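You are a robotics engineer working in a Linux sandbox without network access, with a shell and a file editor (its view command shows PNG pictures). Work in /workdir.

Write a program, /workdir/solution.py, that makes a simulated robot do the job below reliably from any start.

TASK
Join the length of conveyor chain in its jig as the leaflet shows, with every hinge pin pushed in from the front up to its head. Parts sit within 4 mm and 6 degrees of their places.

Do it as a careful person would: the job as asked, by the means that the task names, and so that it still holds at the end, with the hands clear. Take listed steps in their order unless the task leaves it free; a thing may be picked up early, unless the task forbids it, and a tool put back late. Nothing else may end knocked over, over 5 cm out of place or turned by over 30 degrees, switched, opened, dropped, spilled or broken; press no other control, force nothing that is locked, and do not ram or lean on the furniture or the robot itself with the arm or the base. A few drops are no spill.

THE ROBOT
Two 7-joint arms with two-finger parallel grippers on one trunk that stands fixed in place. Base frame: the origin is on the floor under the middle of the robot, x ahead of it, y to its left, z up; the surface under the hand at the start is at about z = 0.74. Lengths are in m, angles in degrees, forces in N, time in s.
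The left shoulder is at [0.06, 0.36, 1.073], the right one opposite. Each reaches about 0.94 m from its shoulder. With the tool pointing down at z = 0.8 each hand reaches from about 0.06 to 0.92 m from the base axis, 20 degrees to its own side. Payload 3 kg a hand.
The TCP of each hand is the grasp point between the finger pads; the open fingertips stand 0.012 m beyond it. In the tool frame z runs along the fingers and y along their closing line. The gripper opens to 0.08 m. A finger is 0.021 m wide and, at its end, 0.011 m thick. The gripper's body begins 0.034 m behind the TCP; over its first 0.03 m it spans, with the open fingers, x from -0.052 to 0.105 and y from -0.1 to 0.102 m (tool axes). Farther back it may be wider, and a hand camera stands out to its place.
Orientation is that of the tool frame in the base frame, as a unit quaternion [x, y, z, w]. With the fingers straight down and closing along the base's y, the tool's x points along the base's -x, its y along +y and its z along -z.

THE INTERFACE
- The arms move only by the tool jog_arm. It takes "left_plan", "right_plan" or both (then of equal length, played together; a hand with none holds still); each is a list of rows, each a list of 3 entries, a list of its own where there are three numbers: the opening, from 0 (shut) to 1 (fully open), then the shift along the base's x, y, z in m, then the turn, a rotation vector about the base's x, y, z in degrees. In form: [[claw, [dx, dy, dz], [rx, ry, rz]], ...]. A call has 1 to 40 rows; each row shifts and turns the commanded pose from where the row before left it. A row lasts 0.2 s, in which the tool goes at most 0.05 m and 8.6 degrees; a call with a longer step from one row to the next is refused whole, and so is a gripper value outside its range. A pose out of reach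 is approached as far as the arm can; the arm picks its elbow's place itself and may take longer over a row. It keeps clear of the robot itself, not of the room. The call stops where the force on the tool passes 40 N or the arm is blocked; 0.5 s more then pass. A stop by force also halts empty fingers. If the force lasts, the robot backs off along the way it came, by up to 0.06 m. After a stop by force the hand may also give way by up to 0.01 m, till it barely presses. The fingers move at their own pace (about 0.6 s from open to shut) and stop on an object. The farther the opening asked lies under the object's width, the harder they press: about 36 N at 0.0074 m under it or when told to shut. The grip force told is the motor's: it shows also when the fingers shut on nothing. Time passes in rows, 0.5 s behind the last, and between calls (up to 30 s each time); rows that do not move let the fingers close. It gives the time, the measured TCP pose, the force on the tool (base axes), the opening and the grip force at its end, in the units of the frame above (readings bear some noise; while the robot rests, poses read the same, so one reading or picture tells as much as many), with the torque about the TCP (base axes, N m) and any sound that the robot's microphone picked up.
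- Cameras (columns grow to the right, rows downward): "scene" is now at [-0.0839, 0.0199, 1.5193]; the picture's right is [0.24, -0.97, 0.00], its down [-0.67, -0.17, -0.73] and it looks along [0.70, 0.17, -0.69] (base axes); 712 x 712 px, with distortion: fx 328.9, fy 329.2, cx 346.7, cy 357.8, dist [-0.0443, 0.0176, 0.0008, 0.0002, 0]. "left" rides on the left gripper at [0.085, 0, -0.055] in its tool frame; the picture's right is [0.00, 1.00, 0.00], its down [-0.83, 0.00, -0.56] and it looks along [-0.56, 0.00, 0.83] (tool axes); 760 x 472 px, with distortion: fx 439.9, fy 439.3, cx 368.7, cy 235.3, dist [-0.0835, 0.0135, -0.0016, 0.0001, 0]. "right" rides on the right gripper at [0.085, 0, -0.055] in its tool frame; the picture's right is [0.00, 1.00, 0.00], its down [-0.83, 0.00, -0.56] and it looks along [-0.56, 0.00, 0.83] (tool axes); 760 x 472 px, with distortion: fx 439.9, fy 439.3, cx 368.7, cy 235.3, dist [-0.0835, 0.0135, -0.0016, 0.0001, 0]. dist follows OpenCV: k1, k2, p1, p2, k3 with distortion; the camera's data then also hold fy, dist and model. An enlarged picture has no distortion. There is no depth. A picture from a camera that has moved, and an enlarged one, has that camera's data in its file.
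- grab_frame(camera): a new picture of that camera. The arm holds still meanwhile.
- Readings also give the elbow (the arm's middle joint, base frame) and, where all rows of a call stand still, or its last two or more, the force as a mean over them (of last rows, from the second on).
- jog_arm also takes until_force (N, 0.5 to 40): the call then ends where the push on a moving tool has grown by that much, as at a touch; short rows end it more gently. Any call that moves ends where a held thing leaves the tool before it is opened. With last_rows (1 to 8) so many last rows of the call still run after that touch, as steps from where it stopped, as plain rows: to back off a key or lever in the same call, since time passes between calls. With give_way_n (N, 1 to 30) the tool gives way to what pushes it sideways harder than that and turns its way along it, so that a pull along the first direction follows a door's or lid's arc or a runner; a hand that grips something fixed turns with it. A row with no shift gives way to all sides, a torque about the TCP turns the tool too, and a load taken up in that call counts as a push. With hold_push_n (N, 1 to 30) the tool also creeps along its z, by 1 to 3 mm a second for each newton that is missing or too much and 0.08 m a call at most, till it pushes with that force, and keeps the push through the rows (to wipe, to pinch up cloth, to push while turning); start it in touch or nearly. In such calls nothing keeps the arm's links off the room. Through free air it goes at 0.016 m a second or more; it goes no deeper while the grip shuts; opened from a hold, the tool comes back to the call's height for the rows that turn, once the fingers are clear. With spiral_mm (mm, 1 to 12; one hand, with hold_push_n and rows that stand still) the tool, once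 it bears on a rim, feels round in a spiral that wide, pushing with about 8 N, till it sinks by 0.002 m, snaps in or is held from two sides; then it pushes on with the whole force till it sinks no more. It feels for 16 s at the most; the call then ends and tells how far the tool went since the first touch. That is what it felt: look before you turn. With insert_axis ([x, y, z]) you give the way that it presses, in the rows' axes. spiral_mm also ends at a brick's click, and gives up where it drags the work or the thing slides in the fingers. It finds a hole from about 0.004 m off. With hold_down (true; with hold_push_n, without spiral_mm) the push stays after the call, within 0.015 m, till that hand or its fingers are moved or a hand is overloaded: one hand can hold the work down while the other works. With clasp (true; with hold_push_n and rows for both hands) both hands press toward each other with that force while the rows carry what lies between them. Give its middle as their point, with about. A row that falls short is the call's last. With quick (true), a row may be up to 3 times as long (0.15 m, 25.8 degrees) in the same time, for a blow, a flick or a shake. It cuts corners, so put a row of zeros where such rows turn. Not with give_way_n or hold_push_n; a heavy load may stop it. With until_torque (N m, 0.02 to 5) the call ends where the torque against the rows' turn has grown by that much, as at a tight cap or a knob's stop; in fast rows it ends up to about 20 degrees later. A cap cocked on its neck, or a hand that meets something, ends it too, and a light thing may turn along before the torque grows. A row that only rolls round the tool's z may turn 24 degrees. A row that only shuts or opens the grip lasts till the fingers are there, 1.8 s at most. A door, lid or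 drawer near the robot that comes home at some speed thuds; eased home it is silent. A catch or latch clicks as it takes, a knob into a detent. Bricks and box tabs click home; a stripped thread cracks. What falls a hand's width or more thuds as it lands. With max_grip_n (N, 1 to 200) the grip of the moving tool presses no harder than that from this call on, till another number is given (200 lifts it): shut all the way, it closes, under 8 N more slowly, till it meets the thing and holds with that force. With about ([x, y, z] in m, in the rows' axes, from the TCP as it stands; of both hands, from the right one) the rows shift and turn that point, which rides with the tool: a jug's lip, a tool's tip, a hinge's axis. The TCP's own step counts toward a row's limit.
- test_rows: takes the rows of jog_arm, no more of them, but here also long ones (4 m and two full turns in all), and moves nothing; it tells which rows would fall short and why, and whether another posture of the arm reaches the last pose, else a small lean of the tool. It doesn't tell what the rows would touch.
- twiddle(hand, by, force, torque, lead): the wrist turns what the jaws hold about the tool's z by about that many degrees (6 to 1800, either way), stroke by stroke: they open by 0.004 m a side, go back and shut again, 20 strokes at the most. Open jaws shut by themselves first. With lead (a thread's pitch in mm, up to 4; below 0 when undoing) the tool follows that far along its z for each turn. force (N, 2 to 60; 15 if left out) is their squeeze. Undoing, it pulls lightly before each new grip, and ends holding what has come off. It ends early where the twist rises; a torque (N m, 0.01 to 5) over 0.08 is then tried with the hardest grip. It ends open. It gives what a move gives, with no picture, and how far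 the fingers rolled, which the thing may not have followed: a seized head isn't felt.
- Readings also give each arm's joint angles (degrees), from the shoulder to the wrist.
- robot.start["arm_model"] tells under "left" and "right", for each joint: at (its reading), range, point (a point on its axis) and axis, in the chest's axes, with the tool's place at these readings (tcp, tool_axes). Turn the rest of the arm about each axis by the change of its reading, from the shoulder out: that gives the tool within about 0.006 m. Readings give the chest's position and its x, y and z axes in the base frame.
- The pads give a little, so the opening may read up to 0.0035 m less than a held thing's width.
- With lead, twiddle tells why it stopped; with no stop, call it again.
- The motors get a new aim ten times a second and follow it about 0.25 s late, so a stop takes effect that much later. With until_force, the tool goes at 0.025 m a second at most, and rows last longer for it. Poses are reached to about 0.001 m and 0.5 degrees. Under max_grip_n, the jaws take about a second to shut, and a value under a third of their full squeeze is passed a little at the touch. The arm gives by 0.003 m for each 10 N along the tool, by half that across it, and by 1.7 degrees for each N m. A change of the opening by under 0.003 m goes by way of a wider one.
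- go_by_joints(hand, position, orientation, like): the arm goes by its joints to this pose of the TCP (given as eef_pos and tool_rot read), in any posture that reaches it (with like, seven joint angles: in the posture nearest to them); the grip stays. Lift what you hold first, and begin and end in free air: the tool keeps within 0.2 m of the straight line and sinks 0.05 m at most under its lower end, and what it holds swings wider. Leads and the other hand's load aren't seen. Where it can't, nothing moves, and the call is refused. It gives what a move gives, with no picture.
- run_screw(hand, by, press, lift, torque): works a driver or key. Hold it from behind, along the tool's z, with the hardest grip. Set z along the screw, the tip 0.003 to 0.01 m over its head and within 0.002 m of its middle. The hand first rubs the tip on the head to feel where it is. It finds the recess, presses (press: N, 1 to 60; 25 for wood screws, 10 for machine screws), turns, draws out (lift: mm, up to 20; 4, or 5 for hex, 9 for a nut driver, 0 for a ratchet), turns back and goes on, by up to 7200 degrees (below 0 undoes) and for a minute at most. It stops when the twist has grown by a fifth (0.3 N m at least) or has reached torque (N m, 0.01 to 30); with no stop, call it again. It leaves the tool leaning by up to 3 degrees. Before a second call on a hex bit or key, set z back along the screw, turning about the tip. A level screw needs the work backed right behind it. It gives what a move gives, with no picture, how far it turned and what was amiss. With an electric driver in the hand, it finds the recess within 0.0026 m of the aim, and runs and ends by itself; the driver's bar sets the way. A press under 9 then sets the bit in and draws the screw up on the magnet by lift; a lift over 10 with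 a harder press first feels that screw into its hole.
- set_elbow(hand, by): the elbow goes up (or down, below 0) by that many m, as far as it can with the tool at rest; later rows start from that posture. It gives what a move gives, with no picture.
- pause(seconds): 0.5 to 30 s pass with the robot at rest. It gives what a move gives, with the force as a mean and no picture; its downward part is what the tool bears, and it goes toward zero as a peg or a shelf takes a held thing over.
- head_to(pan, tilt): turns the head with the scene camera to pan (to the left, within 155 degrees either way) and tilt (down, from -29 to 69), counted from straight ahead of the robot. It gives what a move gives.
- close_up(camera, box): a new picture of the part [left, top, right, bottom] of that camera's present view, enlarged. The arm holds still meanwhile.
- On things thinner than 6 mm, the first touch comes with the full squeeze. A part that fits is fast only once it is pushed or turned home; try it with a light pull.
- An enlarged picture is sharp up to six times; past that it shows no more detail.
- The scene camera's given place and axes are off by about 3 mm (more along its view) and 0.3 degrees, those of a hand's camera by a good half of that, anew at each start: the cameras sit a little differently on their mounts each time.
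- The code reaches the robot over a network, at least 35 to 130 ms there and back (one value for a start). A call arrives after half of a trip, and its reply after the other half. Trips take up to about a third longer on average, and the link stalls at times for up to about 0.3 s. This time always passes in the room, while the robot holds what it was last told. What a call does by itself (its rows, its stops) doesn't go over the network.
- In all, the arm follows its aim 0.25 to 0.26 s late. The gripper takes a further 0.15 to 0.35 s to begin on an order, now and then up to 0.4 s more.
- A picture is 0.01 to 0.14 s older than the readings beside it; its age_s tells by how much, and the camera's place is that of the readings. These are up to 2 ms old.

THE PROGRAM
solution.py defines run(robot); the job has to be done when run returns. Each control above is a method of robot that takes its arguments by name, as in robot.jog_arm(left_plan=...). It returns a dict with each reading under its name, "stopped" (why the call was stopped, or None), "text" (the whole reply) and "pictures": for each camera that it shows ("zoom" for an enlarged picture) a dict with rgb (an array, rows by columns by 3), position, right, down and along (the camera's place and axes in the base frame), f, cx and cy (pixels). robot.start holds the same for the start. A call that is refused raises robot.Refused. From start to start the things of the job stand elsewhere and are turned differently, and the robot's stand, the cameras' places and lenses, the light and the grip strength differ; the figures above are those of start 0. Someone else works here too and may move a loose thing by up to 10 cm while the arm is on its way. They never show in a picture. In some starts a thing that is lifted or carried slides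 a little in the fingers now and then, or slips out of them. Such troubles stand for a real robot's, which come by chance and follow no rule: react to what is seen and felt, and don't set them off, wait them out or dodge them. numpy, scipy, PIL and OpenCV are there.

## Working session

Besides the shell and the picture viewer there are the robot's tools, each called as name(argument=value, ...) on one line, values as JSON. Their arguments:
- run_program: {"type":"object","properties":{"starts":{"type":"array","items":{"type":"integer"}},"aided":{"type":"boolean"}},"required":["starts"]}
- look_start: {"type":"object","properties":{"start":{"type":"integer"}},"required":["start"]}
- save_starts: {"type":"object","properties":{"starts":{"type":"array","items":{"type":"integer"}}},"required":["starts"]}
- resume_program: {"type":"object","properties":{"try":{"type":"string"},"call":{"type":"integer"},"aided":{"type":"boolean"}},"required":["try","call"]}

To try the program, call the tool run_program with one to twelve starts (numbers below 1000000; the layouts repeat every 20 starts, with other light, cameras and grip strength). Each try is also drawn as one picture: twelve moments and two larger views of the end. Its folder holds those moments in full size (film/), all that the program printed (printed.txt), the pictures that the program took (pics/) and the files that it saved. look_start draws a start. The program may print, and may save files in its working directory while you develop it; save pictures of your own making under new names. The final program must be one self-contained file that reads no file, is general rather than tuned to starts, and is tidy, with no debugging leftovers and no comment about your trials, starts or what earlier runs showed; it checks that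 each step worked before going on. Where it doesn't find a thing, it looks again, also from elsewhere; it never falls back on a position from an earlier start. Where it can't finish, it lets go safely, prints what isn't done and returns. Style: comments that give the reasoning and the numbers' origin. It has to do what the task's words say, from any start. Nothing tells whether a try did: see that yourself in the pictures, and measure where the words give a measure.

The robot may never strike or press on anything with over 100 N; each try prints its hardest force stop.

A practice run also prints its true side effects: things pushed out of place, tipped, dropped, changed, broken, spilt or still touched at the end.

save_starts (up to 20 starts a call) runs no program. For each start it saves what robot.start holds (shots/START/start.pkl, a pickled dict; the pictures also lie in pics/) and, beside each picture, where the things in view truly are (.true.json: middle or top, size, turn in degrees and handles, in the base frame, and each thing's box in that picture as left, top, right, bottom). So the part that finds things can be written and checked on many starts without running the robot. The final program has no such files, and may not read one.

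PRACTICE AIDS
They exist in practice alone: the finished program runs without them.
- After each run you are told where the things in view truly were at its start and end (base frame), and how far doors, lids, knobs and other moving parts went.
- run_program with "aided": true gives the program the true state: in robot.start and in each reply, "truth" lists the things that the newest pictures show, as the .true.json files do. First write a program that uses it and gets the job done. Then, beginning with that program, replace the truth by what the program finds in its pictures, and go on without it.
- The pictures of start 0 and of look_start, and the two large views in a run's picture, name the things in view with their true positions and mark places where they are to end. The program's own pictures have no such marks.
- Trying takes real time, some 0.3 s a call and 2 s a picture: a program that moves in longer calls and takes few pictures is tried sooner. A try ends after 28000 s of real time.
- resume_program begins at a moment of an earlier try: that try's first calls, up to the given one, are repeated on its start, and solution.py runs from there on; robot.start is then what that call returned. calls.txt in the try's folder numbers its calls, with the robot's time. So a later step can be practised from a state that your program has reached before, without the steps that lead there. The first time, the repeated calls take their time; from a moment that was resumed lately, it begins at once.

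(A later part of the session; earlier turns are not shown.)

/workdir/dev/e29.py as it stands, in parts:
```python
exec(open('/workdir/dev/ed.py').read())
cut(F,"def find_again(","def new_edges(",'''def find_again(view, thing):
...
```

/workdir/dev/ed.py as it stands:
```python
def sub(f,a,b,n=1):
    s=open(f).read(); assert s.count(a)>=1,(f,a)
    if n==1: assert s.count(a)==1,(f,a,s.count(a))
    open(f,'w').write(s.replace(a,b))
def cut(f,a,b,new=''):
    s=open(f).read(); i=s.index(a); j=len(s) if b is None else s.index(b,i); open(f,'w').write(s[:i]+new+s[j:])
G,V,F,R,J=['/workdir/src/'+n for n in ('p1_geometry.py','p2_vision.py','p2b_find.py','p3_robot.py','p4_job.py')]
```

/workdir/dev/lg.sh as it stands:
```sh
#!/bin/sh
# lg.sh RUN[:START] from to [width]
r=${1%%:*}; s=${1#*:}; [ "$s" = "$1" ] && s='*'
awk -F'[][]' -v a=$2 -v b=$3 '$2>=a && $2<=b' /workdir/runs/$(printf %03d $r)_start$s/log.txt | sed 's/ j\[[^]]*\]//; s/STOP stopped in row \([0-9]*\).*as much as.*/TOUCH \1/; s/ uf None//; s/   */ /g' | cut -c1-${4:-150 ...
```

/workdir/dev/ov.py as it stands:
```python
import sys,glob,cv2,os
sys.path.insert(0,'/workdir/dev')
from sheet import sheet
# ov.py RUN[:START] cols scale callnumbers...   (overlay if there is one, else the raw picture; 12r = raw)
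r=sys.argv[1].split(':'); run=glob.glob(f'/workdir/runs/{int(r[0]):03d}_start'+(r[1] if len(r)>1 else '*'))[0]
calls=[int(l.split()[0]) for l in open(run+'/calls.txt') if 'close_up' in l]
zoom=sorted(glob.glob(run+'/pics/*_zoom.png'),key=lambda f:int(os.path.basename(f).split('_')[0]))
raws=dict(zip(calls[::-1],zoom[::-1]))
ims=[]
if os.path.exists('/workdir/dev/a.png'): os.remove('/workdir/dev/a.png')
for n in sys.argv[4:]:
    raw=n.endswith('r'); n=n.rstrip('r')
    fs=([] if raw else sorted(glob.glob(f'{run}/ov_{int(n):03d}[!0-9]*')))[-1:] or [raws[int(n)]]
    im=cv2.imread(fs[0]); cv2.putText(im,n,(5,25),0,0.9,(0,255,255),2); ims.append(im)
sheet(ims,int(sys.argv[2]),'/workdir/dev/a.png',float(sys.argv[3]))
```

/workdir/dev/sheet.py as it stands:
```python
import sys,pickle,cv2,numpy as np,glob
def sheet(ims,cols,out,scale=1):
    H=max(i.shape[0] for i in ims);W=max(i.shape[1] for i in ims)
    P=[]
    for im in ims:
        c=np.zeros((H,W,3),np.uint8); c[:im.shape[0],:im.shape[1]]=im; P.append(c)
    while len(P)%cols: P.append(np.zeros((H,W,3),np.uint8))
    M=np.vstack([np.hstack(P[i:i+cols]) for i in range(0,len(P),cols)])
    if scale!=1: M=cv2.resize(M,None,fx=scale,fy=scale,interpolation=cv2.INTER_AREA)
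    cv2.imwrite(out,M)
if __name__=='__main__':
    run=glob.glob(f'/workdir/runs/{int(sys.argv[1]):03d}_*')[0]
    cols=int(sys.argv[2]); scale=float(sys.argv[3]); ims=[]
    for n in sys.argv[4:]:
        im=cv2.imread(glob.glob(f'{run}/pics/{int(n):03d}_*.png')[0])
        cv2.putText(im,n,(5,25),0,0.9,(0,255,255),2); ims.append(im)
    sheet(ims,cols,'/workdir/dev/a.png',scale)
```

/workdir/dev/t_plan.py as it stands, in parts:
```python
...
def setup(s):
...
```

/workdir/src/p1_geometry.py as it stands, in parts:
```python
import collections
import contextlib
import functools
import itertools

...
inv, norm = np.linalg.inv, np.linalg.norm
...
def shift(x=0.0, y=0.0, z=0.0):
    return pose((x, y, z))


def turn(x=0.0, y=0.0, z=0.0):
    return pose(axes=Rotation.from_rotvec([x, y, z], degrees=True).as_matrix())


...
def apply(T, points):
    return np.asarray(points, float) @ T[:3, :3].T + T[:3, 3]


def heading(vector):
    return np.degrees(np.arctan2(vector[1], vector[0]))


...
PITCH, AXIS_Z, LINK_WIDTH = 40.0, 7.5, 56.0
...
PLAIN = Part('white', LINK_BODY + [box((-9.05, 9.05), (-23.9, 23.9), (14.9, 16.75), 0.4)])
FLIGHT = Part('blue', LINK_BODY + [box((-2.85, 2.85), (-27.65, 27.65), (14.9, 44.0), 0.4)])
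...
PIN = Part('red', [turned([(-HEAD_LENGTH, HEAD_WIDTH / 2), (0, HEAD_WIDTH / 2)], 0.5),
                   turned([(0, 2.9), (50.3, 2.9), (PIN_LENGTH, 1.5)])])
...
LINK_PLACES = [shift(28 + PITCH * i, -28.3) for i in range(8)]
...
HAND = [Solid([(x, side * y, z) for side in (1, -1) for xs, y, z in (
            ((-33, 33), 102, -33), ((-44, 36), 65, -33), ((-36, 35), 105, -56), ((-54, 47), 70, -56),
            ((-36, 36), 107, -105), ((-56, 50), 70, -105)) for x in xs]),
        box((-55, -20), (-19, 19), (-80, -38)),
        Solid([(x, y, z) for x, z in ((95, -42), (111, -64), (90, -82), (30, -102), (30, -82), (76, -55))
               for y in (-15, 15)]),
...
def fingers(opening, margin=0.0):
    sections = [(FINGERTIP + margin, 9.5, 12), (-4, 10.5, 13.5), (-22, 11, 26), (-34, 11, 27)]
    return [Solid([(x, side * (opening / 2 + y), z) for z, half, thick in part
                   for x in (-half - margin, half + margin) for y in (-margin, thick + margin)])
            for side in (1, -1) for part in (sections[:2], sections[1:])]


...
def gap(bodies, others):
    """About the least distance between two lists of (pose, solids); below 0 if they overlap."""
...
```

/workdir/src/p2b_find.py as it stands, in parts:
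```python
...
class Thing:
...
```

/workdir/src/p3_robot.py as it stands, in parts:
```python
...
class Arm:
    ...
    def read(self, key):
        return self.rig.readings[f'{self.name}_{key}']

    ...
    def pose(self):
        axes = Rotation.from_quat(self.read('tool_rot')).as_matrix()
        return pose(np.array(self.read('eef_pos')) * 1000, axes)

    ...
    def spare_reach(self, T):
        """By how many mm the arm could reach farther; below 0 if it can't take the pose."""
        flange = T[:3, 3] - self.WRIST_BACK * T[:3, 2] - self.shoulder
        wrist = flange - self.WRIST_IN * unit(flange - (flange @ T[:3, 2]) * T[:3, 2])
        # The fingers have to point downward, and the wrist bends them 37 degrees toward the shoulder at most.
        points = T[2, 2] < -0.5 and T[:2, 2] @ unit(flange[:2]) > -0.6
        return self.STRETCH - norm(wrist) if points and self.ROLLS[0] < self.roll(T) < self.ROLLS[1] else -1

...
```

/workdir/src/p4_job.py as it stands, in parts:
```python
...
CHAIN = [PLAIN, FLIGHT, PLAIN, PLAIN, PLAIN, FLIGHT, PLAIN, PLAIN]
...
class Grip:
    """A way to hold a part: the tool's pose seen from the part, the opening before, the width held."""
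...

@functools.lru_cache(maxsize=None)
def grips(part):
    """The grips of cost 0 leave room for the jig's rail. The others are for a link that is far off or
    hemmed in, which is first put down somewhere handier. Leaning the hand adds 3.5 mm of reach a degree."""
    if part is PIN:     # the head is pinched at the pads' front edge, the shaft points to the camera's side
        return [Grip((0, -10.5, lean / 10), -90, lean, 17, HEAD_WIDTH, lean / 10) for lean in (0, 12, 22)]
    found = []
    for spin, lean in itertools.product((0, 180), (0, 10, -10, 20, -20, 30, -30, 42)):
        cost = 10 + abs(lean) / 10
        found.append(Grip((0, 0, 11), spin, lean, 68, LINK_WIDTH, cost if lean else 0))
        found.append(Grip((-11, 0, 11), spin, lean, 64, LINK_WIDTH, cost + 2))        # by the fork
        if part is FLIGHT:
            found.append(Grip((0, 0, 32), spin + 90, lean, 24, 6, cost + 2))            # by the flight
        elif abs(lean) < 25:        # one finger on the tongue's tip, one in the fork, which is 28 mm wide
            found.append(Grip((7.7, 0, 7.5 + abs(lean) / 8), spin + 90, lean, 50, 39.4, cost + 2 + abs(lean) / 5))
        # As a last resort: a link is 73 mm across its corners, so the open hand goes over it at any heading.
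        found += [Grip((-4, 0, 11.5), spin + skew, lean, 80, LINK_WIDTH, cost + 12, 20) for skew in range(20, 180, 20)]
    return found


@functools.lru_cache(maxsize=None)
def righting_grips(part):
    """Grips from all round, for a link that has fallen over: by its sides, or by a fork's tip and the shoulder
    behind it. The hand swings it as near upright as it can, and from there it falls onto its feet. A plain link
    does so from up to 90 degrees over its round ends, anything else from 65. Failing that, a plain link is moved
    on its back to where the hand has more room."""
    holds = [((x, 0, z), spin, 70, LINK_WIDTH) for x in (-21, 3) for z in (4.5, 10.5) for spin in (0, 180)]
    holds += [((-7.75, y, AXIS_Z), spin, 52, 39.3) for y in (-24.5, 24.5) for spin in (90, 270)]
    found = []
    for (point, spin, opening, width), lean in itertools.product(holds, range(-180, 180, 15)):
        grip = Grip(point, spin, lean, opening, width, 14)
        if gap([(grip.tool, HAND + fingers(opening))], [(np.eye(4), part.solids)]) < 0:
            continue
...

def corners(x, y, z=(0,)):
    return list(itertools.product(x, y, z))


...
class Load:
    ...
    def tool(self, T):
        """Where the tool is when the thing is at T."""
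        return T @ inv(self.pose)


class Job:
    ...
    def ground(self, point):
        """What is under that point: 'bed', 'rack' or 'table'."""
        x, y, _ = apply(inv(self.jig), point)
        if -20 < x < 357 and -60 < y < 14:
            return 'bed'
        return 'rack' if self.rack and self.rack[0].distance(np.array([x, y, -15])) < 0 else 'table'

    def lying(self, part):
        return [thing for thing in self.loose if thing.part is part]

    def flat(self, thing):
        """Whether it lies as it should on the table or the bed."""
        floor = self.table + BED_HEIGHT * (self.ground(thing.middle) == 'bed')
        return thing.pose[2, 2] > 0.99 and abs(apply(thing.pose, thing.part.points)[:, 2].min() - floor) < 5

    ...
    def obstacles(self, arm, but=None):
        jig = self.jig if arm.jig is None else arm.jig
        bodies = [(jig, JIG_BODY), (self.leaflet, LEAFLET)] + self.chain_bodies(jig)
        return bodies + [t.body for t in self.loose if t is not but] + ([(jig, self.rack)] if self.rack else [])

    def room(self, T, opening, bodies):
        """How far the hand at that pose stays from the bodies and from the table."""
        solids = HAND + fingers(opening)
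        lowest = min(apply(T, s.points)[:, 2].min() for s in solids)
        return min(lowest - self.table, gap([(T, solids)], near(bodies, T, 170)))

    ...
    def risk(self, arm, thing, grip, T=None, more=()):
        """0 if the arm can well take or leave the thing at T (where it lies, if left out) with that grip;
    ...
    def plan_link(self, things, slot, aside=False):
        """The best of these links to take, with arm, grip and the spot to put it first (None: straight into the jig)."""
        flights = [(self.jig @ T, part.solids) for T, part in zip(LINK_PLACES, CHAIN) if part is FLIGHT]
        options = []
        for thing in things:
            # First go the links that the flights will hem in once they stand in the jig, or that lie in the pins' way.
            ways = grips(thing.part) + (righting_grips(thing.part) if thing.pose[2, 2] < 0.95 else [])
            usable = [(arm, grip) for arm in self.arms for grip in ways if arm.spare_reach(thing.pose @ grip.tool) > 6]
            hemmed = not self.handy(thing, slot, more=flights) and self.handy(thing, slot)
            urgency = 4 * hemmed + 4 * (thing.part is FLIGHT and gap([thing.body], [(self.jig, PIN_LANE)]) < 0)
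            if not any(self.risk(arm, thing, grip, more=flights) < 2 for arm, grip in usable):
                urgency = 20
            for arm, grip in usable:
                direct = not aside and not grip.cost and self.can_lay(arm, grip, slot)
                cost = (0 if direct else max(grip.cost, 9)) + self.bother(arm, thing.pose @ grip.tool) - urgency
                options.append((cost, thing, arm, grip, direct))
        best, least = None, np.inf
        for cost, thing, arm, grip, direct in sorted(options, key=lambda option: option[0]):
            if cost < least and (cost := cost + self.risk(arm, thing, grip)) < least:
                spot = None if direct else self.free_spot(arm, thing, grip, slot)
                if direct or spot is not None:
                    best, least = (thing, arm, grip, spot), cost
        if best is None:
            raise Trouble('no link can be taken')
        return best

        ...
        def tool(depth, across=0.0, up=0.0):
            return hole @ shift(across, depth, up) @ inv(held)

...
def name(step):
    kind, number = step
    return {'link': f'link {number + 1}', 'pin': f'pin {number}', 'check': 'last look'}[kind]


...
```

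run_program(starts=[101,102,104,106,108,110])

```text
start 101: the program ran to its end; ended at 1068 s after 464 calls; force stops 0; side effects: none; picture: runs/027_start101/film.png
truly, at the start (base frame, m): plain link middle [0.522, 0.209, 0.748], turned -101.0 degrees; flight link middle [0.649, 0.276, 0.762], turned 83.0 degrees; plain link middle [0.768, 0.372, 0.748], turned -43.0 degrees; plain link middle [0.645, 0.471, 0.748], turned -160.0 degrees; plain link middle [0.54, 0.047, 0.748], turned 39.0 degrees; flight link middle [0.568, 0.332, 0.762], turned 2.0 degrees; plain link middle [0.515, -0.068, 0.748], turned -62.0 degrees; plain link middle [0.743, 0.043, 0.748], turned 126.0 degrees; hinge pin middle [0.752, -0.16, 0.763], turned -90.0 degrees; hinge pin middle [0.752, -0.19, 0.763], turned -90.0 degrees; hinge pin middle [0.752, -0.219, 0.763], turned -90.0 degrees; hinge pin middle [0.752, -0.25, 0.763], turned -90.0 degrees; hinge pin middle [0.752, -0.279, 0.763], turned -90.0 degrees; hinge pin middle [0.752, -0.31, 0.763], turned -90.0 degrees; hinge pin middle [0.752, -0.339, 0.763], turned -90.0 degrees; chain leaflet middle [0.947, -0.025, 0.873], turned -77.0 degrees
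truly, at the end (base frame, m): plain link middle [0.635, 0.063, 0.778], turned -90.0 degrees; flight link middle [0.635, 0.102, 0.792], turned -90.0 degrees; plain link middle [0.635, -0.018, 0.778], turned -90.0 degrees; plain link middle [0.635, 0.022, 0.778], turned -90.0 degrees; plain link middle [0.635, 0.142, 0.778], turned -90.0 degrees; flight link middle [0.635, -0.058, 0.792], turned -90.0 degrees; plain link middle [0.571, 0.058, 0.748], turned 64.0 degrees; plain link middle [0.635, -0.098, 0.778], turned -90.0 degrees; hinge pin middle [0.63, 0.122, 0.777], turned -90.0 degrees; hinge pin middle [0.63, 0.002, 0.777], turned -90.0 degrees; hinge pin middle [0.63, -0.038, 0.777], turned -90.0 degrees; hinge pin middle [0.752, -0.31, 0.763], turned -90.0 degrees; hinge pin middle [0.752, -0.339, 0.763], turned -90.0 degrees
[27] link 1: the fingers did not close on the part as they should
drop w [ 78. -70.] [41] link 1: the left arm stopped: lost
drop w [ 47. -31.] [54] link 1: the left arm stopped: lost
drop w [ 110. -103.] [67] link 1: the left arm stopped: lost
[270] link 6: the left arm stopped: stopped in row 7 (left hand): the held thing left the tool; the commanded pose is now the measured one
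[364] link 7: the left arm stopped: stopped in row 7 (left hand): the held thing left the tool; the commanded pose is now the measured one
[376] link 7: the right arm stopped: stopped in row 14 (right hand): the held thing left the tool; the commanded pose is now the measured one
[389] link 7: the left arm stopped: stopped in row 8 (left hand): the held thing left the tool; the commanded pose is now the measured one
[413] link 8: no link can be taken
[420] link 8: no link can be taken
[427] link 8: no link can be taken
[434] link 8: no link can be taken
[441] link 8: no link can be taken
[448] link 8: no link can be taken
[455] link 8: no link can be taken
[462] link 8: no link can be taken
links 7 pins 5 t 1060 {'recover': 16, 'survey': 16, 'add_link': 23, 'lay_link': 11, 'put_down': 2, 'search': 1, 'add_pin': 5, 'thread_pin': 5, 'press_pin': 5, 'seat_pin': 5}
Not done: link 8, pin 6, pin 7

start 102: the program ran to its end; ended at 1251 s after 571 calls; force stops 0; side effects: none; picture: runs/027_start102/film.png
truly, at the start (base frame, m): plain link middle [0.557, 0.402, 0.748], turned -71.0 degrees; flight link middle [0.518, 0.297, 0.762], turned -123.0 degrees; plain link middle [0.51, 0.511, 0.748], turned 76.0 degrees; plain link middle [0.424, 0.236, 0.748], turned -65.0 degrees; plain link middle [0.742, 0.395, 0.748], turned 39.0 degrees; flight link middle [0.716, 0.197, 0.762], turned -169.0 degrees; plain link middle [0.766, 0.052, 0.748], turned -130.0 degrees; plain link middle [0.461, 0.131, 0.748], turned 143.0 degrees; hinge pin middle [0.702, -0.06, 0.763], turned -90.0 degrees; hinge pin middle [0.702, -0.09, 0.763], turned -90.0 degrees; hinge pin middle [0.702, -0.119, 0.763], turned -90.0 degrees; hinge pin middle [0.702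, -0.15, 0.763], turned -90.0 degrees; hinge pin middle [0.702, -0.179, 0.763], turned -90.0 degrees; hinge pin middle [0.702, -0.21, 0.763], turned -90.0 degrees; hinge pin middle [0.702, -0.239, 0.763], turned -90.0 degrees
truly, at the end (base frame, m): plain link middle [0.585, 0.123, 0.778], turned -90.0 degrees; flight link middle [0.585, 0.042, 0.792], turned -90.0 degrees; plain link middle [0.585, 0.002, 0.778], turned -90.0 degrees; plain link middle [0.585, 0.163, 0.778], turned -90.0 degrees; plain link middle [0.585, 0.083, 0.778], turned -90.0 degrees; flight link middle [0.585, 0.202, 0.792], turned -90.0 degrees; plain link middle [0.585, -0.038, 0.778], turned -90.0 degrees; plain link middle [0.585, 0.242, 0.778], turned -90.0 degrees; hinge pin middle [0.58, 0.222, 0.777], turned -90.0 degrees; hinge pin middle [0.58, 0.182, 0.777], turned -90.0 degrees; hinge pin middle [0.58, 0.143, 0.777], turned -90.0 degrees; hinge pin middle [0.58, 0.103, 0.777], turned -90.0 degrees; hinge pin middle [0.58, 0.062, 0.777], turned -90.0 degrees
[190] link 5: the hand met something on the way down
drop w [ 100. -101.] [203] link 5: the left arm stopped: lost
drop w [  67. -108.] [343] link 7: the right arm stopped: lost
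drop w [326. -32.] [400] link 8: the right arm stopped: lost
[439] link 8: a part does not lie as it seemed to
links 8 pins 7 t 1242 {'recover': 6, 'survey': 6, 'add_link': 13, 'lay_link': 10, 'add_pin': 7, 'thread_pin': 7, 'press_pin': 9, 'seat_pin': 14, 'put_down': 7, 'set_right': 2, 'search': 1}
The chain is joined and every pin is home.

start 104: the program ran to its end; ended at 1213 s after 575 calls; force stops 0; side effects: none; picture: runs/027_start104/film.png
truly, at the start (base frame, m): plain link middle [0.47, 0.187, 0.748], turned -121.0 degrees; flight link middle [0.688, 0.039, 0.762], turned 173.0 degrees; plain link middle [0.663, 0.35, 0.748], turned -150.0 degrees; plain link middle [0.694, 0.227, 0.748], turned -100.0 degrees; plain link middle [0.484, 0.049, 0.748], turned -156.0 degrees; flight link middle [0.545, 0.277, 0.762], turned 109.0 degrees; plain link middle [0.478, -0.041, 0.748], turned 166.0 degrees; plain link middle [0.686, -0.084, 0.748], turned -99.0 degrees; hinge pin middle [0.702, -0.211, 0.763], turned -90.0 degrees; hinge pin middle [0.702, -0.241, 0.763], turned -90.0 degrees; hinge pin middle [0.702, -0.269, 0.763], turned -90.0 degrees; hinge pin middle [0.702, -0.301, 0.763], turned -90.0 degrees; hinge pin middle [0.702, -0.329, 0.763], turned -90.0 degrees; hinge pin middle [0.702, -0.361, 0.763], turned -90.0 degrees; hinge pin middle [0.702, -0.389, 0.763], turned -90.0 degrees
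truly, at the end (base frame, m): plain link middle [0.585, -0.069, 0.778], turned -89.0 degrees; flight link middle [0.585, 0.052, 0.792], turned -90.0 degrees; plain link middle [0.585, -0.191, 0.778], turned -90.0 degrees; plain link middle [0.585, -0.15, 0.778], turned -89.0 degrees; plain link middle [0.585, -0.028, 0.778], turned -90.0 degrees; flight link middle [0.585, -0.11, 0.792], turned -90.0 degrees; plain link middle [0.585, 0.091, 0.778], turned -90.0 degrees; plain link middle [0.585, 0.012, 0.778], turned -90.0 degrees; hinge pin middle [0.579, 0.071, 0.777], turned -90.0 degrees; hinge pin middle [0.58, 0.032, 0.777], turned -90.0 degrees; hinge pin middle [0.579, -0.049, 0.777], turned -89.0 degrees; hinge pin middle [0.579, -0.008, 0.777], turned -89.0 degrees
drop r [321.  48.] [165] pin 3: the right arm stopped: lost
[244] link 6: the left arm stopped: stopped in row 7 (left hand): the held thing left the tool; the commanded pose is now the measured one
drop w [-5. 17.] [341] link 7: the left arm stopped: lost
[413] link 8: the left arm stopped: stopped in row 9 (left hand): the held thing left the tool; the commanded pose is now the measured one
[476] pin 6: the holes of the joint do not meet
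links 8 pins 7 t 1205 {'recover': 6, 'survey': 6, 'add_link': 11, 'lay_link': 12, 'add_pin': 9, 'thread_pin': 9, 'press_pin': 7, 'seat_pin': 14, 'set_right': 2, 'put_down': 5, 'search': 1}
The chain is joined and every pin is home.

start 106: the program ran to its end; ended at 1364 s after 641 calls; force stops 0; side effects: none; picture: runs/027_start106/film.png
truly, at the start (base frame, m): plain link middle [0.429, 0.083, 0.748], turned -85.0 degrees; flight link middle [0.445, -0.094, 0.762], turned -141.0 degrees; plain link middle [0.688, 0.227, 0.748], turned 109.0 degrees; plain link middle [0.779, 0.189, 0.748], turned 164.0 degrees; plain link middle [0.578, 0.459, 0.748], turned -160.0 degrees; flight link middle [0.568, 0.378, 0.762], turned -4.0 degrees; plain link middle [0.675, 0.032, 0.748], turned 133.0 degrees; plain link middle [0.448, 0.264, 0.748], turned -170.0 degrees; hinge pin middle [0.652, -0.21, 0.763], turned -90.0 degrees; hinge pin middle [0.652, -0.24, 0.763], turned -90.0 degrees; hinge pin middle [0.652, -0.269, 0.763], turned -90.0 degrees; hinge pin middle [0.652, -0.3, 0.763], turned -90.0 degrees; hinge pin middle [0.652, -0.329, 0.763], turned -90.0 degrees; hinge pin middle [0.652, -0.36, 0.763], turned -90.0 degrees; hinge pin middle [0.652, -0.389, 0.763], turned -90.0 degrees
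truly, at the end (base frame, m): plain link middle [0.535, 0.092, 0.778], turned -90.0 degrees; flight link middle [0.535, 0.052, 0.792], turned -90.0 degrees; plain link middle [0.535, -0.067, 0.778], turned -90.0 degrees; plain link middle [0.536, -0.148, 0.778], turned -90.0 degrees; plain link middle [0.535, -0.027, 0.778], turned -90.0 degrees; flight link middle [0.535, -0.108, 0.792], turned -90.0 degrees; plain link middle [0.535, -0.188, 0.778], turned -91.0 degrees; plain link middle [0.535, 0.013, 0.778], turned -90.0 degrees; hinge pin middle [0.53, 0.032, 0.777], turned -90.0 degrees; hinge pin middle [0.53, 0.072, 0.777], turned -90.0 degrees; hinge pin middle [0.53, -0.007, 0.777], turned -90.0 degrees; hinge pin middle [0.53, -0.047, 0.777], turned -90.0 degrees
drop w [ 47. -31.] [28] link 1: the left arm stopped: lost
drop r [ 48. -30.] [105] pin 1: the right arm stopped: lost
drop w [166. -30.] [195] link 4: the left arm stopped: lost
drop w [287.  55.] [463] link 7: the right arm stopped: lost
links 8 pins 7 t 1358 {'recover': 5, 'survey': 5, 'add_link': 11, 'lay_link': 10, 'put_down': 7, 'set_right': 6, 'add_pin': 8, 'thread_pin': 8, 'search': 1, 'press_pin': 9, 'seat_pin': 14}
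The chain is joined and every pin is home.

start 108: the program ran to its end; ended at 902 s after 453 calls; force stops 0; side effects: none; picture: runs/027_start108/film.png
truly, at the start (base frame, m): plain link middle [0.554, 0.427, 0.748], turned 93.0 degrees; flight link middle [0.739, 0.308, 0.762], turned 135.0 degrees; plain link middle [0.38, 0.488, 0.748], turned 94.0 degrees; plain link middle [0.363, 0.267, 0.748], turned 72.0 degrees; plain link middle [0.573, 0.309, 0.748], turned 94.0 degrees; flight link middle [0.466, 0.391, 0.762], turned 83.0 degrees; plain link middle [0.665, 0.09, 0.748], turned 173.0 degrees; plain link middle [0.398, 0.0, 0.748], turned -82.0 degrees; hinge pin middle [0.602, -0.111, 0.763], turned -90.0 degrees; hinge pin middle [0.602, -0.141, 0.763], turned -90.0 degrees; hinge pin middle [0.602, -0.169, 0.763], turned -90.0 degrees; hinge pin middle [0.602, -0.201, 0.763], turned -90.0 degrees; hinge pin middle [0.602, -0.229, 0.763], turned -90.0 degrees; hinge pin middle [0.602, -0.261, 0.763], turned -90.0 degrees; hinge pin middle [0.602, -0.289, 0.763], turned -90.0 degrees; chain leaflet middle [0.849, 0.0, 0.873], turned -89.0 degrees
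truly, at the end (base frame, m): plain link middle [0.485, 0.031, 0.778], turned -90.0 degrees; flight link middle [0.485, -0.009, 0.792], turned -90.0 degrees; plain link middle [0.485, -0.089, 0.778], turned -90.0 degrees; plain link middle [0.485, -0.049, 0.778], turned -90.0 degrees; plain link middle [0.485, 0.072, 0.778], turned -90.0 degrees; flight link middle [0.485, 0.152, 0.792], turned -90.0 degrees; plain link middle [0.485, 0.112, 0.778], turned -90.0 degrees; plain link middle [0.485, 0.191, 0.778], turned -90.0 degrees; hinge pin middle [0.48, 0.172, 0.777], turned -90.0 degrees; hinge pin middle [0.48, 0.132, 0.777], turned -90.0 degrees; hinge pin middle [0.479, 0.092, 0.777], turned -90.0 degrees; hinge pin middle [0.48, 0.052, 0.777], turned -90.0 degrees
drop b [ -19. -100.] [49] link 2: the left arm stopped: lost
links 8 pins 7 t 894 {'recover': 2, 'survey': 2, 'add_link': 9, 'lay_link': 9, 'add_pin': 7, 'thread_pin': 7, 'press_pin': 9, 'seat_pin': 14, 'put_down': 1, 'set_right': 1}
The chain is joined and every pin is home.

start 110: the program ran to its end; ended at 995 s after 468 calls; force stops 0; side effects: none; picture: runs/027_start110/film.png
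truly, at the start (base frame, m): plain link middle [0.373, 0.199, 0.748], turned -146.0 degrees; flight link middle [0.688, 0.216, 0.762], turned -106.0 degrees; plain link middle [0.539, 0.312, 0.748], turned -170.0 degrees; plain link middle [0.601, 0.23, 0.748], turned -87.0 degrees; plain link middle [0.627, 0.056, 0.748], turned 21.0 degrees; flight link middle [0.672, 0.38, 0.762], turned 16.0 degrees; plain link middle [0.629, -0.122, 0.748], turned 41.0 degrees; plain link middle [0.353, -0.004, 0.748], turned 63.0 degrees; hinge pin middle [0.602, -0.21, 0.763], turned -90.0 degrees; hinge pin middle [0.602, -0.24, 0.763], turned -90.0 degrees; hinge pin middle [0.602, -0.269, 0.763], turned -90.0 degrees; hinge pin middle [0.602, -0.3, 0.763], turned -90.0 degrees; hinge pin middle [0.602, -0.329, 0.763], turned -90.0 degrees; hinge pin middle [0.602, -0.36, 0.763], turned -90.0 degrees; hinge pin middle [0.602, -0.389, 0.763], turned -90.0 degrees; chain leaflet middle [0.815, -0.08, 0.873], turned -91.0 degrees
truly, at the end (base frame, m): plain link middle [0.486, -0.189, 0.778], turned -90.0 degrees; flight link middle [0.485, 0.052, 0.792], turned -90.0 degrees; plain link middle [0.485, -0.028, 0.778], turned -90.0 degrees; plain link middle [0.485, 0.012, 0.778], turned -90.0 degrees; plain link middle [0.486, -0.149, 0.778], turned -90.0 degrees; flight link middle [0.485, -0.108, 0.792], turned -89.0 degrees; plain link middle [0.485, -0.067, 0.778], turned -90.0 degrees; plain link middle [0.485, 0.092, 0.778], turned -90.0 degrees; hinge pin middle [0.48, 0.072, 0.777], turned -90.0 degrees; hinge pin middle [0.48, 0.032, 0.777], turned -90.0 degrees; hinge pin middle [0.48, -0.008, 0.777], turned -90.0 degrees; hinge pin middle [0.48, -0.048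, 0.777], turned -90.0 degrees
drop b [62. 59.] [56] link 2: the left arm stopped: lost
drop r [ 47. -95.] [98] pin 1: the right arm stopped: lost
drop w [ 207. -100.] [230] link 5: the right arm stopped: lost
drop w [224.  29.] [255] link 5: the left arm stopped: lost
links 8 pins 7 t 988 {'recover': 5, 'survey': 5, 'add_link': 11, 'lay_link': 9, 'add_pin': 8, 'thread_pin': 8, 'search': 3, 'press_pin': 7, 'seat_pin': 14, 'put_down': 2}
The chain is joined and every pin is home.
```

```bash
cd /workdir && dev/lg.sh 27:101 268 420 130 | grep "DROP\|TROUBLE\|noted\|tumbled" | cut -c1-120 | grep -v "('r'.*('r'" | head -30; cat > dev/t_hem.py <<'E'
exec(open('/workdir/dev/t_plan.py').read().split("if __name__")[0])
J=setup(21); J.chain=LINK_PLACES[:7]; J.loose=[t for t in J.loose if t.part is PIN][5:]
thing=Thing(PLAIN,shift(571,58,740)@turn(z=64)); J.loose.append(thing)
print(apply(inv(J.jig),thing.middle))
out=[]
for arm in J.arms:
    for i,g in enumerate(grips(PLAIN)):
        T=thing.pose@g.tool
        if arm.spare_reach(T)>6: out.append((round(J.room(T,g.opening,J.obstacles(arm,thing)),1),arm.name,g.opening,round(g.cost,1),T[:3,2].round(2).tolist(),T[:3,1].round(2).tolist()))
for o in sorted(out,reverse=True)[:8]: print(o)
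E
python3 dev/t_hem.py; python3 dev/ov.py 27:101 2 0.8 412
```

```text
[270] TROUBLE in add_link the left arm stopped: stopped in row 7 (left hand): the held thing left the tool; the commande
[273] noted [('b', 567, 285, 760, -8, 0.71), ('w', 744, 44, 748, -54, 0.53)]
[279] noted [('b', 564, 285, 762, -8, 0.69)]
[345] noted [('w', 744, 43, 749, 126, 0.67)]
[358] noted [('w', 740, -4, 749, 1, 0.6)]
[364] TROUBLE in lay_link the left arm stopped: stopped in row 7 (left hand): the held thing left the tool; the commande
[367] noted [('w', 739, -4, 749, 1, 0.81)]
[371] noted [('w', 742, -4, 748, 1, 0.79)]
[376] TROUBLE in add_link the right arm stopped: stopped in row 14 (right hand): the held thing left the tool; the comma
[379] noted [('w', 729, -26, 749, -17, 0.66)]
[383] noted [('w', 728, -26, 749, -18, 0.61)]
[389] TROUBLE in lay_link the left arm stopped: stopped in row 8 (left hand): the held thing left the tool; the commande
[392] noted [('w', 739, -22, 750, 25, 0.72)]
[396] noted [('w', 743, -22, 748, 25, 0.73)]
[413] TROUBLE in plan_link no link can be taken
[416] noted []
[420] TROUBLE in plan_link no link can be taken
[109.95 -90.31 -21.62]
(np.float64(5.9), 'right', 80, 23.0, [0.17, 0.01, -0.98], [0.07, -1.0, 0.0])
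(np.float64(5.9), 'left', 80, 23.0, [0.17, 0.01, -0.98], [0.07, -1.0, 0.0])
(np.float64(4.5), 'right', 80, 24.0, [0.34, 0.02, -0.94], [0.07, -1.0, 0.0])
(np.float64(4.5), 'right', 80, 24.0, [0.34, 0.02, -0.94], [-0.07, 1.0, 0.0])
(np.float64(4.5), 'left', 80, 24.0, [0.34, 0.02, -0.94], [0.07, -1.0, 0.0])
(np.float64(4.5), 'left', 80, 24.0, [0.34, 0.02, -0.94], [-0.07, 1.0, 0.0])
(np.float64(3.4), 'right', 80, 23.0, [0.16, 0.07, -0.98], [-0.41, 0.91, 0.0])
(np.float64(3.4), 'left', 80, 23.0, [0.16, 0.07, -0.98], [-0.41, 0.91, 0.0])Traceback (most recent call last):
  File "/workdir/dev/ov.py", line 13, in <module>
    fs=([] if raw else sorted(glob.glob(f'{run}/ov_{int(n):03d}[!0-9]*')))[-1:] or [raws[int(n)]]
                                                                                    ~~~~^^^^^^^^
KeyError: 412
```

```bash
cd /workdir && dev/lg.sh 27:101 408 420 200 | grep -v "SWING\| rows \|see_"; cat >> dev/t_hem.py <<'E'
import time; t0=time.time()
try: p=J.plan_link([thing],7); print(p[1].name,p[2].cost,p[3][:3,3])
except Trouble as e: print(e)
print(time.time()-t0)
E
python3 dev/t_hem.py | tail -2; python3 dev/ov.py 27:101 2 0.9 416 419
```

```text
[413] link 5 at [0.38 0. 0.21 0.15] 
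[413] link 6 at [ 0. -0.01 0.09 0.09] 
[413] gaps {0: 0.0, 1: 0.0, 2: 0.3, 3: -0.1, 4: -0.5, 5: -0.1, 6: -0.4}
[413] ADD_LINK 7
[413] TROUBLE in plan_link no link can be taken
[413] RECOVER
[413] SURVEY
[416] noted []
[417] noted [('r', 752, -340, 763, -90, 0.89), ('r', 753, -311, 763, -90, 0.89)]
[420] link 5 at [-1.42 -0.39 1.09 0.09] 
[420] link 6 at [-1.21 -0.53 0.84 0.09] 
[420] gaps {0: 0.0, 1: 0.0, 2: 0.3, 3: -0.1, 4: -0.5, 5: -0.1, 6: 0.2}
[420] ADD_LINK 7
[420] TROUBLE in plan_link no link can be taken
[420] RECOVER
[420] SURVEY
left 23.0 [536.35  42.88 740.  ]
1.3850338459014893Traceback (most recent call last):
  File "/workdir/dev/ov.py", line 13, in <module>
    fs=([] if raw else sorted(glob.glob(f'{run}/ov_{int(n):03d}[!0-9]*')))[-1:] or [raws[int(n)]]
                                                                                    ~~~~^^^^^^^^
KeyError: 419
```

View /workdir/dev/a.png

```text
The path /workdir/dev/a.png does not exist. Please provide a valid path.
```

```bash
cd /workdir && dev/lg.sh 27:101 60 90 200 | grep "DROP\|tumbled\|noted\|SEARCH" | cut -c1-200; python3 dev/ov.py 27:101 3 0.65 416 $(ls runs/027_start101/ov_07* | sed 's/.*ov_0*//; s/.jpg//' | tail -2)
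```

```text
[61] noted [('w', 629, 105, 779, -95, 0.76)]
[67] DROPPED white [ 110. -103. 63.]
[70] noted [('b', 651, 277, 760, 83, 0.77), ('w', 644, 470, 749, -159, 0.69), ('b', 570, 332, 760, 2, 0.68), ('w', 554, 153, 750, 160, 0.63), ('w', 521, 208, 749, -101, 0.57), ('w', 768, 372, 748, 137
[71] noted [('r', 753, -279, 763, -90, 0.96), ('r', 753, -160, 763, -90, 0.95), ('r', 753, -251, 763, -90, 0.92), ('r', 753, -311, 763, -90, 0.91), ('r', 752, -340, 763, -90, 0.9), ('r', 753, -219, 76
[71] SEARCH
[74] noted [('w', 524, 209, 749, -101, 0.73), ('b', 650, 276, 763, 83, 0.69), ('w', 558, 153, 749, 160, 0.69)]
[76] noted [('w', 558, 152, 750, 160, 0.72), ('w', 524, 208, 749, -101, 0.59)]
[76] tumbled white (array([572., 58., 749.]), 'z axis', array([-0.01, -0.03, -1. ]), np.float64(0.74))
[78] noted [('w', 557, 152, 749, 160, 0.74), ('w', 523, 208, 748, -101, 0.64)]
```

View /workdir/dev/a.png

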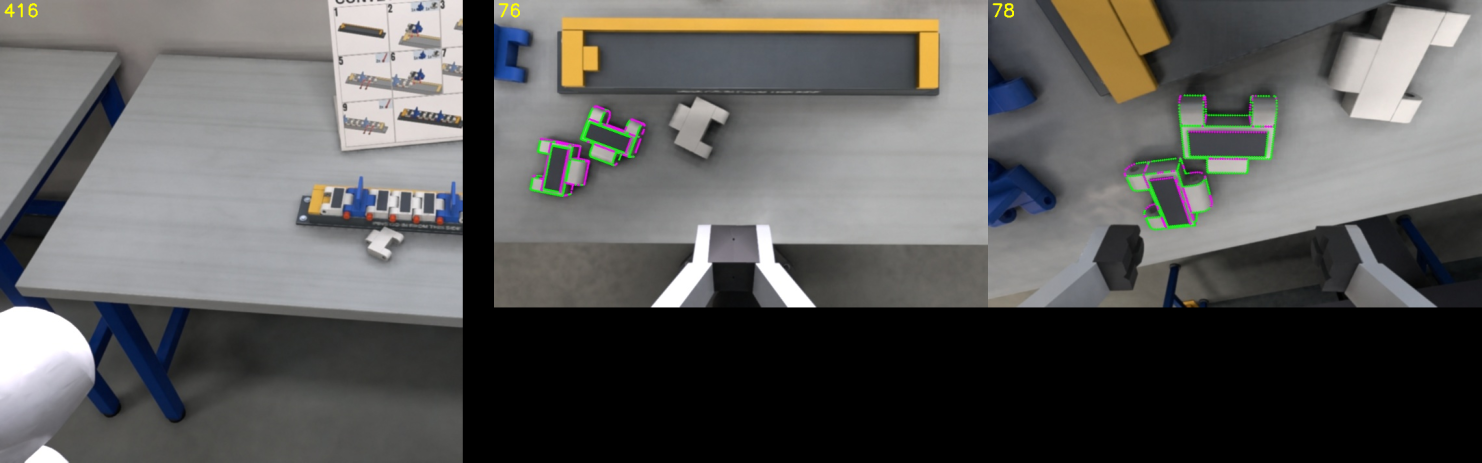

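```bash
cd /workdir && cat > dev/e30.py <<'E'
exec(open('/workdir/dev/ed.py').read())
cut(J,"@functools.lru_cache(maxsize=None)\ndef righting_grips","def corners(",'''@functools.lru_cache(maxsize=None)
def righting_grips(part):
    """Grips from all round, for a link that has fallen over: by its sides, or by a fork's tip and the shoulder
    behind it. The hand swings it as near upright as it can, and from there it falls onto its feet. A plain link
    does so from up to 90 degrees over its round ends, anything else from 65."""
    holds = [((x, 0, z), spin, 70, LINK_WIDTH) for x in (-21, 3) for z in (4.5, 10.5) for spin in (0, 180)]
    holds += [((-7.75, y, AXIS_Z), spin, 52, 39.3) for y in (-24.5, 24.5) for spin in (90, 270)]
    found = []
    for (point, spin, opening, width), lean in itertools.product(holds, range(-180, 180, 15)):
        grip = Grip(point, spin, lean, opening, width, 14)
        if gap([(grip.tool, HAND + fingers(opening))], [(np.eye(4), part.solids)]) < 0:
            continue
        for tilt in (0, 25, -25, 50, -50) + (65, -65, 79, -79) * (part is PLAIN and width == LINK_WIDTH):
            T = resting(part, turn(*grip.tool[:3, 1] * tilt))
            lowest = min(apply(T @ grip.tool, solid.points)[:, 2].min() for solid in HAND)
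            if (T @ grip.tool)[2, 2] < -0.52 and lowest > -8:
                grip.rest, grip.cost = shift(z=max(0, 7 - lowest)) @ T, grip.cost + abs(tilt) / 10
                found.append(grip)
                break
    # Failing that, a plain link is moved on its back to where the hand has more room.
    for grip in map(copy.copy, grips(part) if part is PLAIN else ()):
        grip.rest = grip.ends = resting(part, turn(x=180))
        grip.tool, grip.cost = inv(grip.rest) @ grip.tool, grip.cost + 35
        found.append(grip)
    return found


def resting(part, T):
    return shift(z=-apply(T, part.points)[:, 2].min()) @ T


''')
sub(G,"import contextlib\n","import contextlib\nimport copy\n")
sub(J,'''            # First go the links that the flights will hem in once they stand in the jig, or that lie in the pins' way.
''','''            # First go fallen links, those that the flights will hem in once they stand in the jig, and those in the pins' way.
''')
sub(J,'''                urgency = 20
''','''                urgency = 20
            urgency += 35 * (not self.flat(thing))
''')
E
python3 dev/e30.py; cat > dev/t_mc.py <<'E'
exec(open('/workdir/dev/t_plan.py').read().split("if __name__")[0])
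rng=np.random.default_rng(int(sys.argv[1])); bad=[]
KINDS=[(PLAIN,'up',np.eye(4))]*3+[(PLAIN,'back',turn(y=180))]*3+[(PLAIN,'side',turn(x=90)),(FLIGHT,'up',np.eye(4)),(FLIGHT,'up',np.eye(4)),(FLIGHT,'side',turn(x=-90)),(FLIGHT,'tip+',turn(y=125.7)),(FLIGHT,'tip-',turn(y=-125.7))]
stat=collections.Counter()
for n in range(int(sys.argv[2])):
    s=int(rng.integers(20)); part,name,Rr=KINDS[n%len(KINDS)]
    slot=int(rng.choice([i for i in range(8) if CHAIN[i] is part]))
    J=setup(s+20); J.chain=LINK_PLACES[:slot]
    for p in CHAIN[:slot+1]: J.loose.remove(J.lying(p)[int(rng.integers(len(J.lying(p))))])
    for _ in range(9999):
        x,y=LINK_PLACES[slot][0,3]+rng.uniform(-120,90),rng.uniform(-125,85); T=J.jig@shift(x,y)@turn(z=rng.uniform(0,360))@Rr
        bed=J.ground(T[:3,3])=='bed'
        T=shift(z=740+30.5*bed-apply(T,part.points)[:,2].min())@T
        if gap([(T,part.solids)],J.obstacles(J.arms[0]))>0: break
    thing=Thing(part,T); J.loose.append(thing); out=[]; t0=time.time(); worst=0; T0=T
    try:
        for _ in range(4):
            thing,arm,grip,spot=J.plan_link([thing],slot); r=J.risk(arm,thing,grip); J.loose.remove(thing); worst=max(worst,r)
            if spot is None: out.append('laid'); break
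            out.append(f'[{arm.name[0]} c{grip.cost:.0f} r{r:.0f}]')
            thing=Thing(part,spot@inv(grip.rest)@grip.ends); J.loose.append(thing)
    except Trouble as e: out.append(str(e))
    ok=out[-1]=='laid'; stat[part.colour,name,'ok' if ok and worst<20 else 'risky' if ok else 'FAIL']+=1
    if not ok or worst>=20: print(s,slot,part.colour,name,round(x),round(y),'h',round(heading((inv(J.jig)@T0)[:,0])),*out,round(time.time()-t0,1),flush=True)
print(sorted(stat.items()))
E
(OMP_NUM_THREADS=1 python3 dev/t_mc.py 1 96 > /tmp/a.txt & OMP_NUM_THREADS=1 python3 dev/t_mc.py 2 96 > /tmp/b.txt; wait; cat /tmp/a.txt /tmp/b.txt)
```

```text
19 5 blue tip- 150 83 h 93 no link can be taken 0.0
7 5 blue tip+ 133 -101 h -12 [l c19 r143] laid 2.4
19 1 blue tip- 113 67 h 61 no link can be taken 0.0
17 5 blue tip- 132 -98 h 171 no link can be taken 0.5
[(('blue', 'side', 'ok'), 8), (('blue', 'tip+', 'ok'), 7), (('blue', 'tip+', 'risky'), 1), (('blue', 'tip-', 'FAIL'), 3), (('blue', 'tip-', 'ok'), 5), (('blue', 'up', 'ok'), 16), (('white', 'back', 'ok'), 24), (('white', 'side', 'ok'), 8), (('white', 'up', 'ok'), 24)]
[(('blue', 'side', 'ok'), 8), (('blue', 'tip+', 'ok'), 8), (('blue', 'tip-', 'ok'), 8), (('blue', 'up', 'ok'), 16), (('white', 'back', 'ok'), 24), (('white', 'side', 'ok'), 8), (('white', 'up', 'ok'), 24)]
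```

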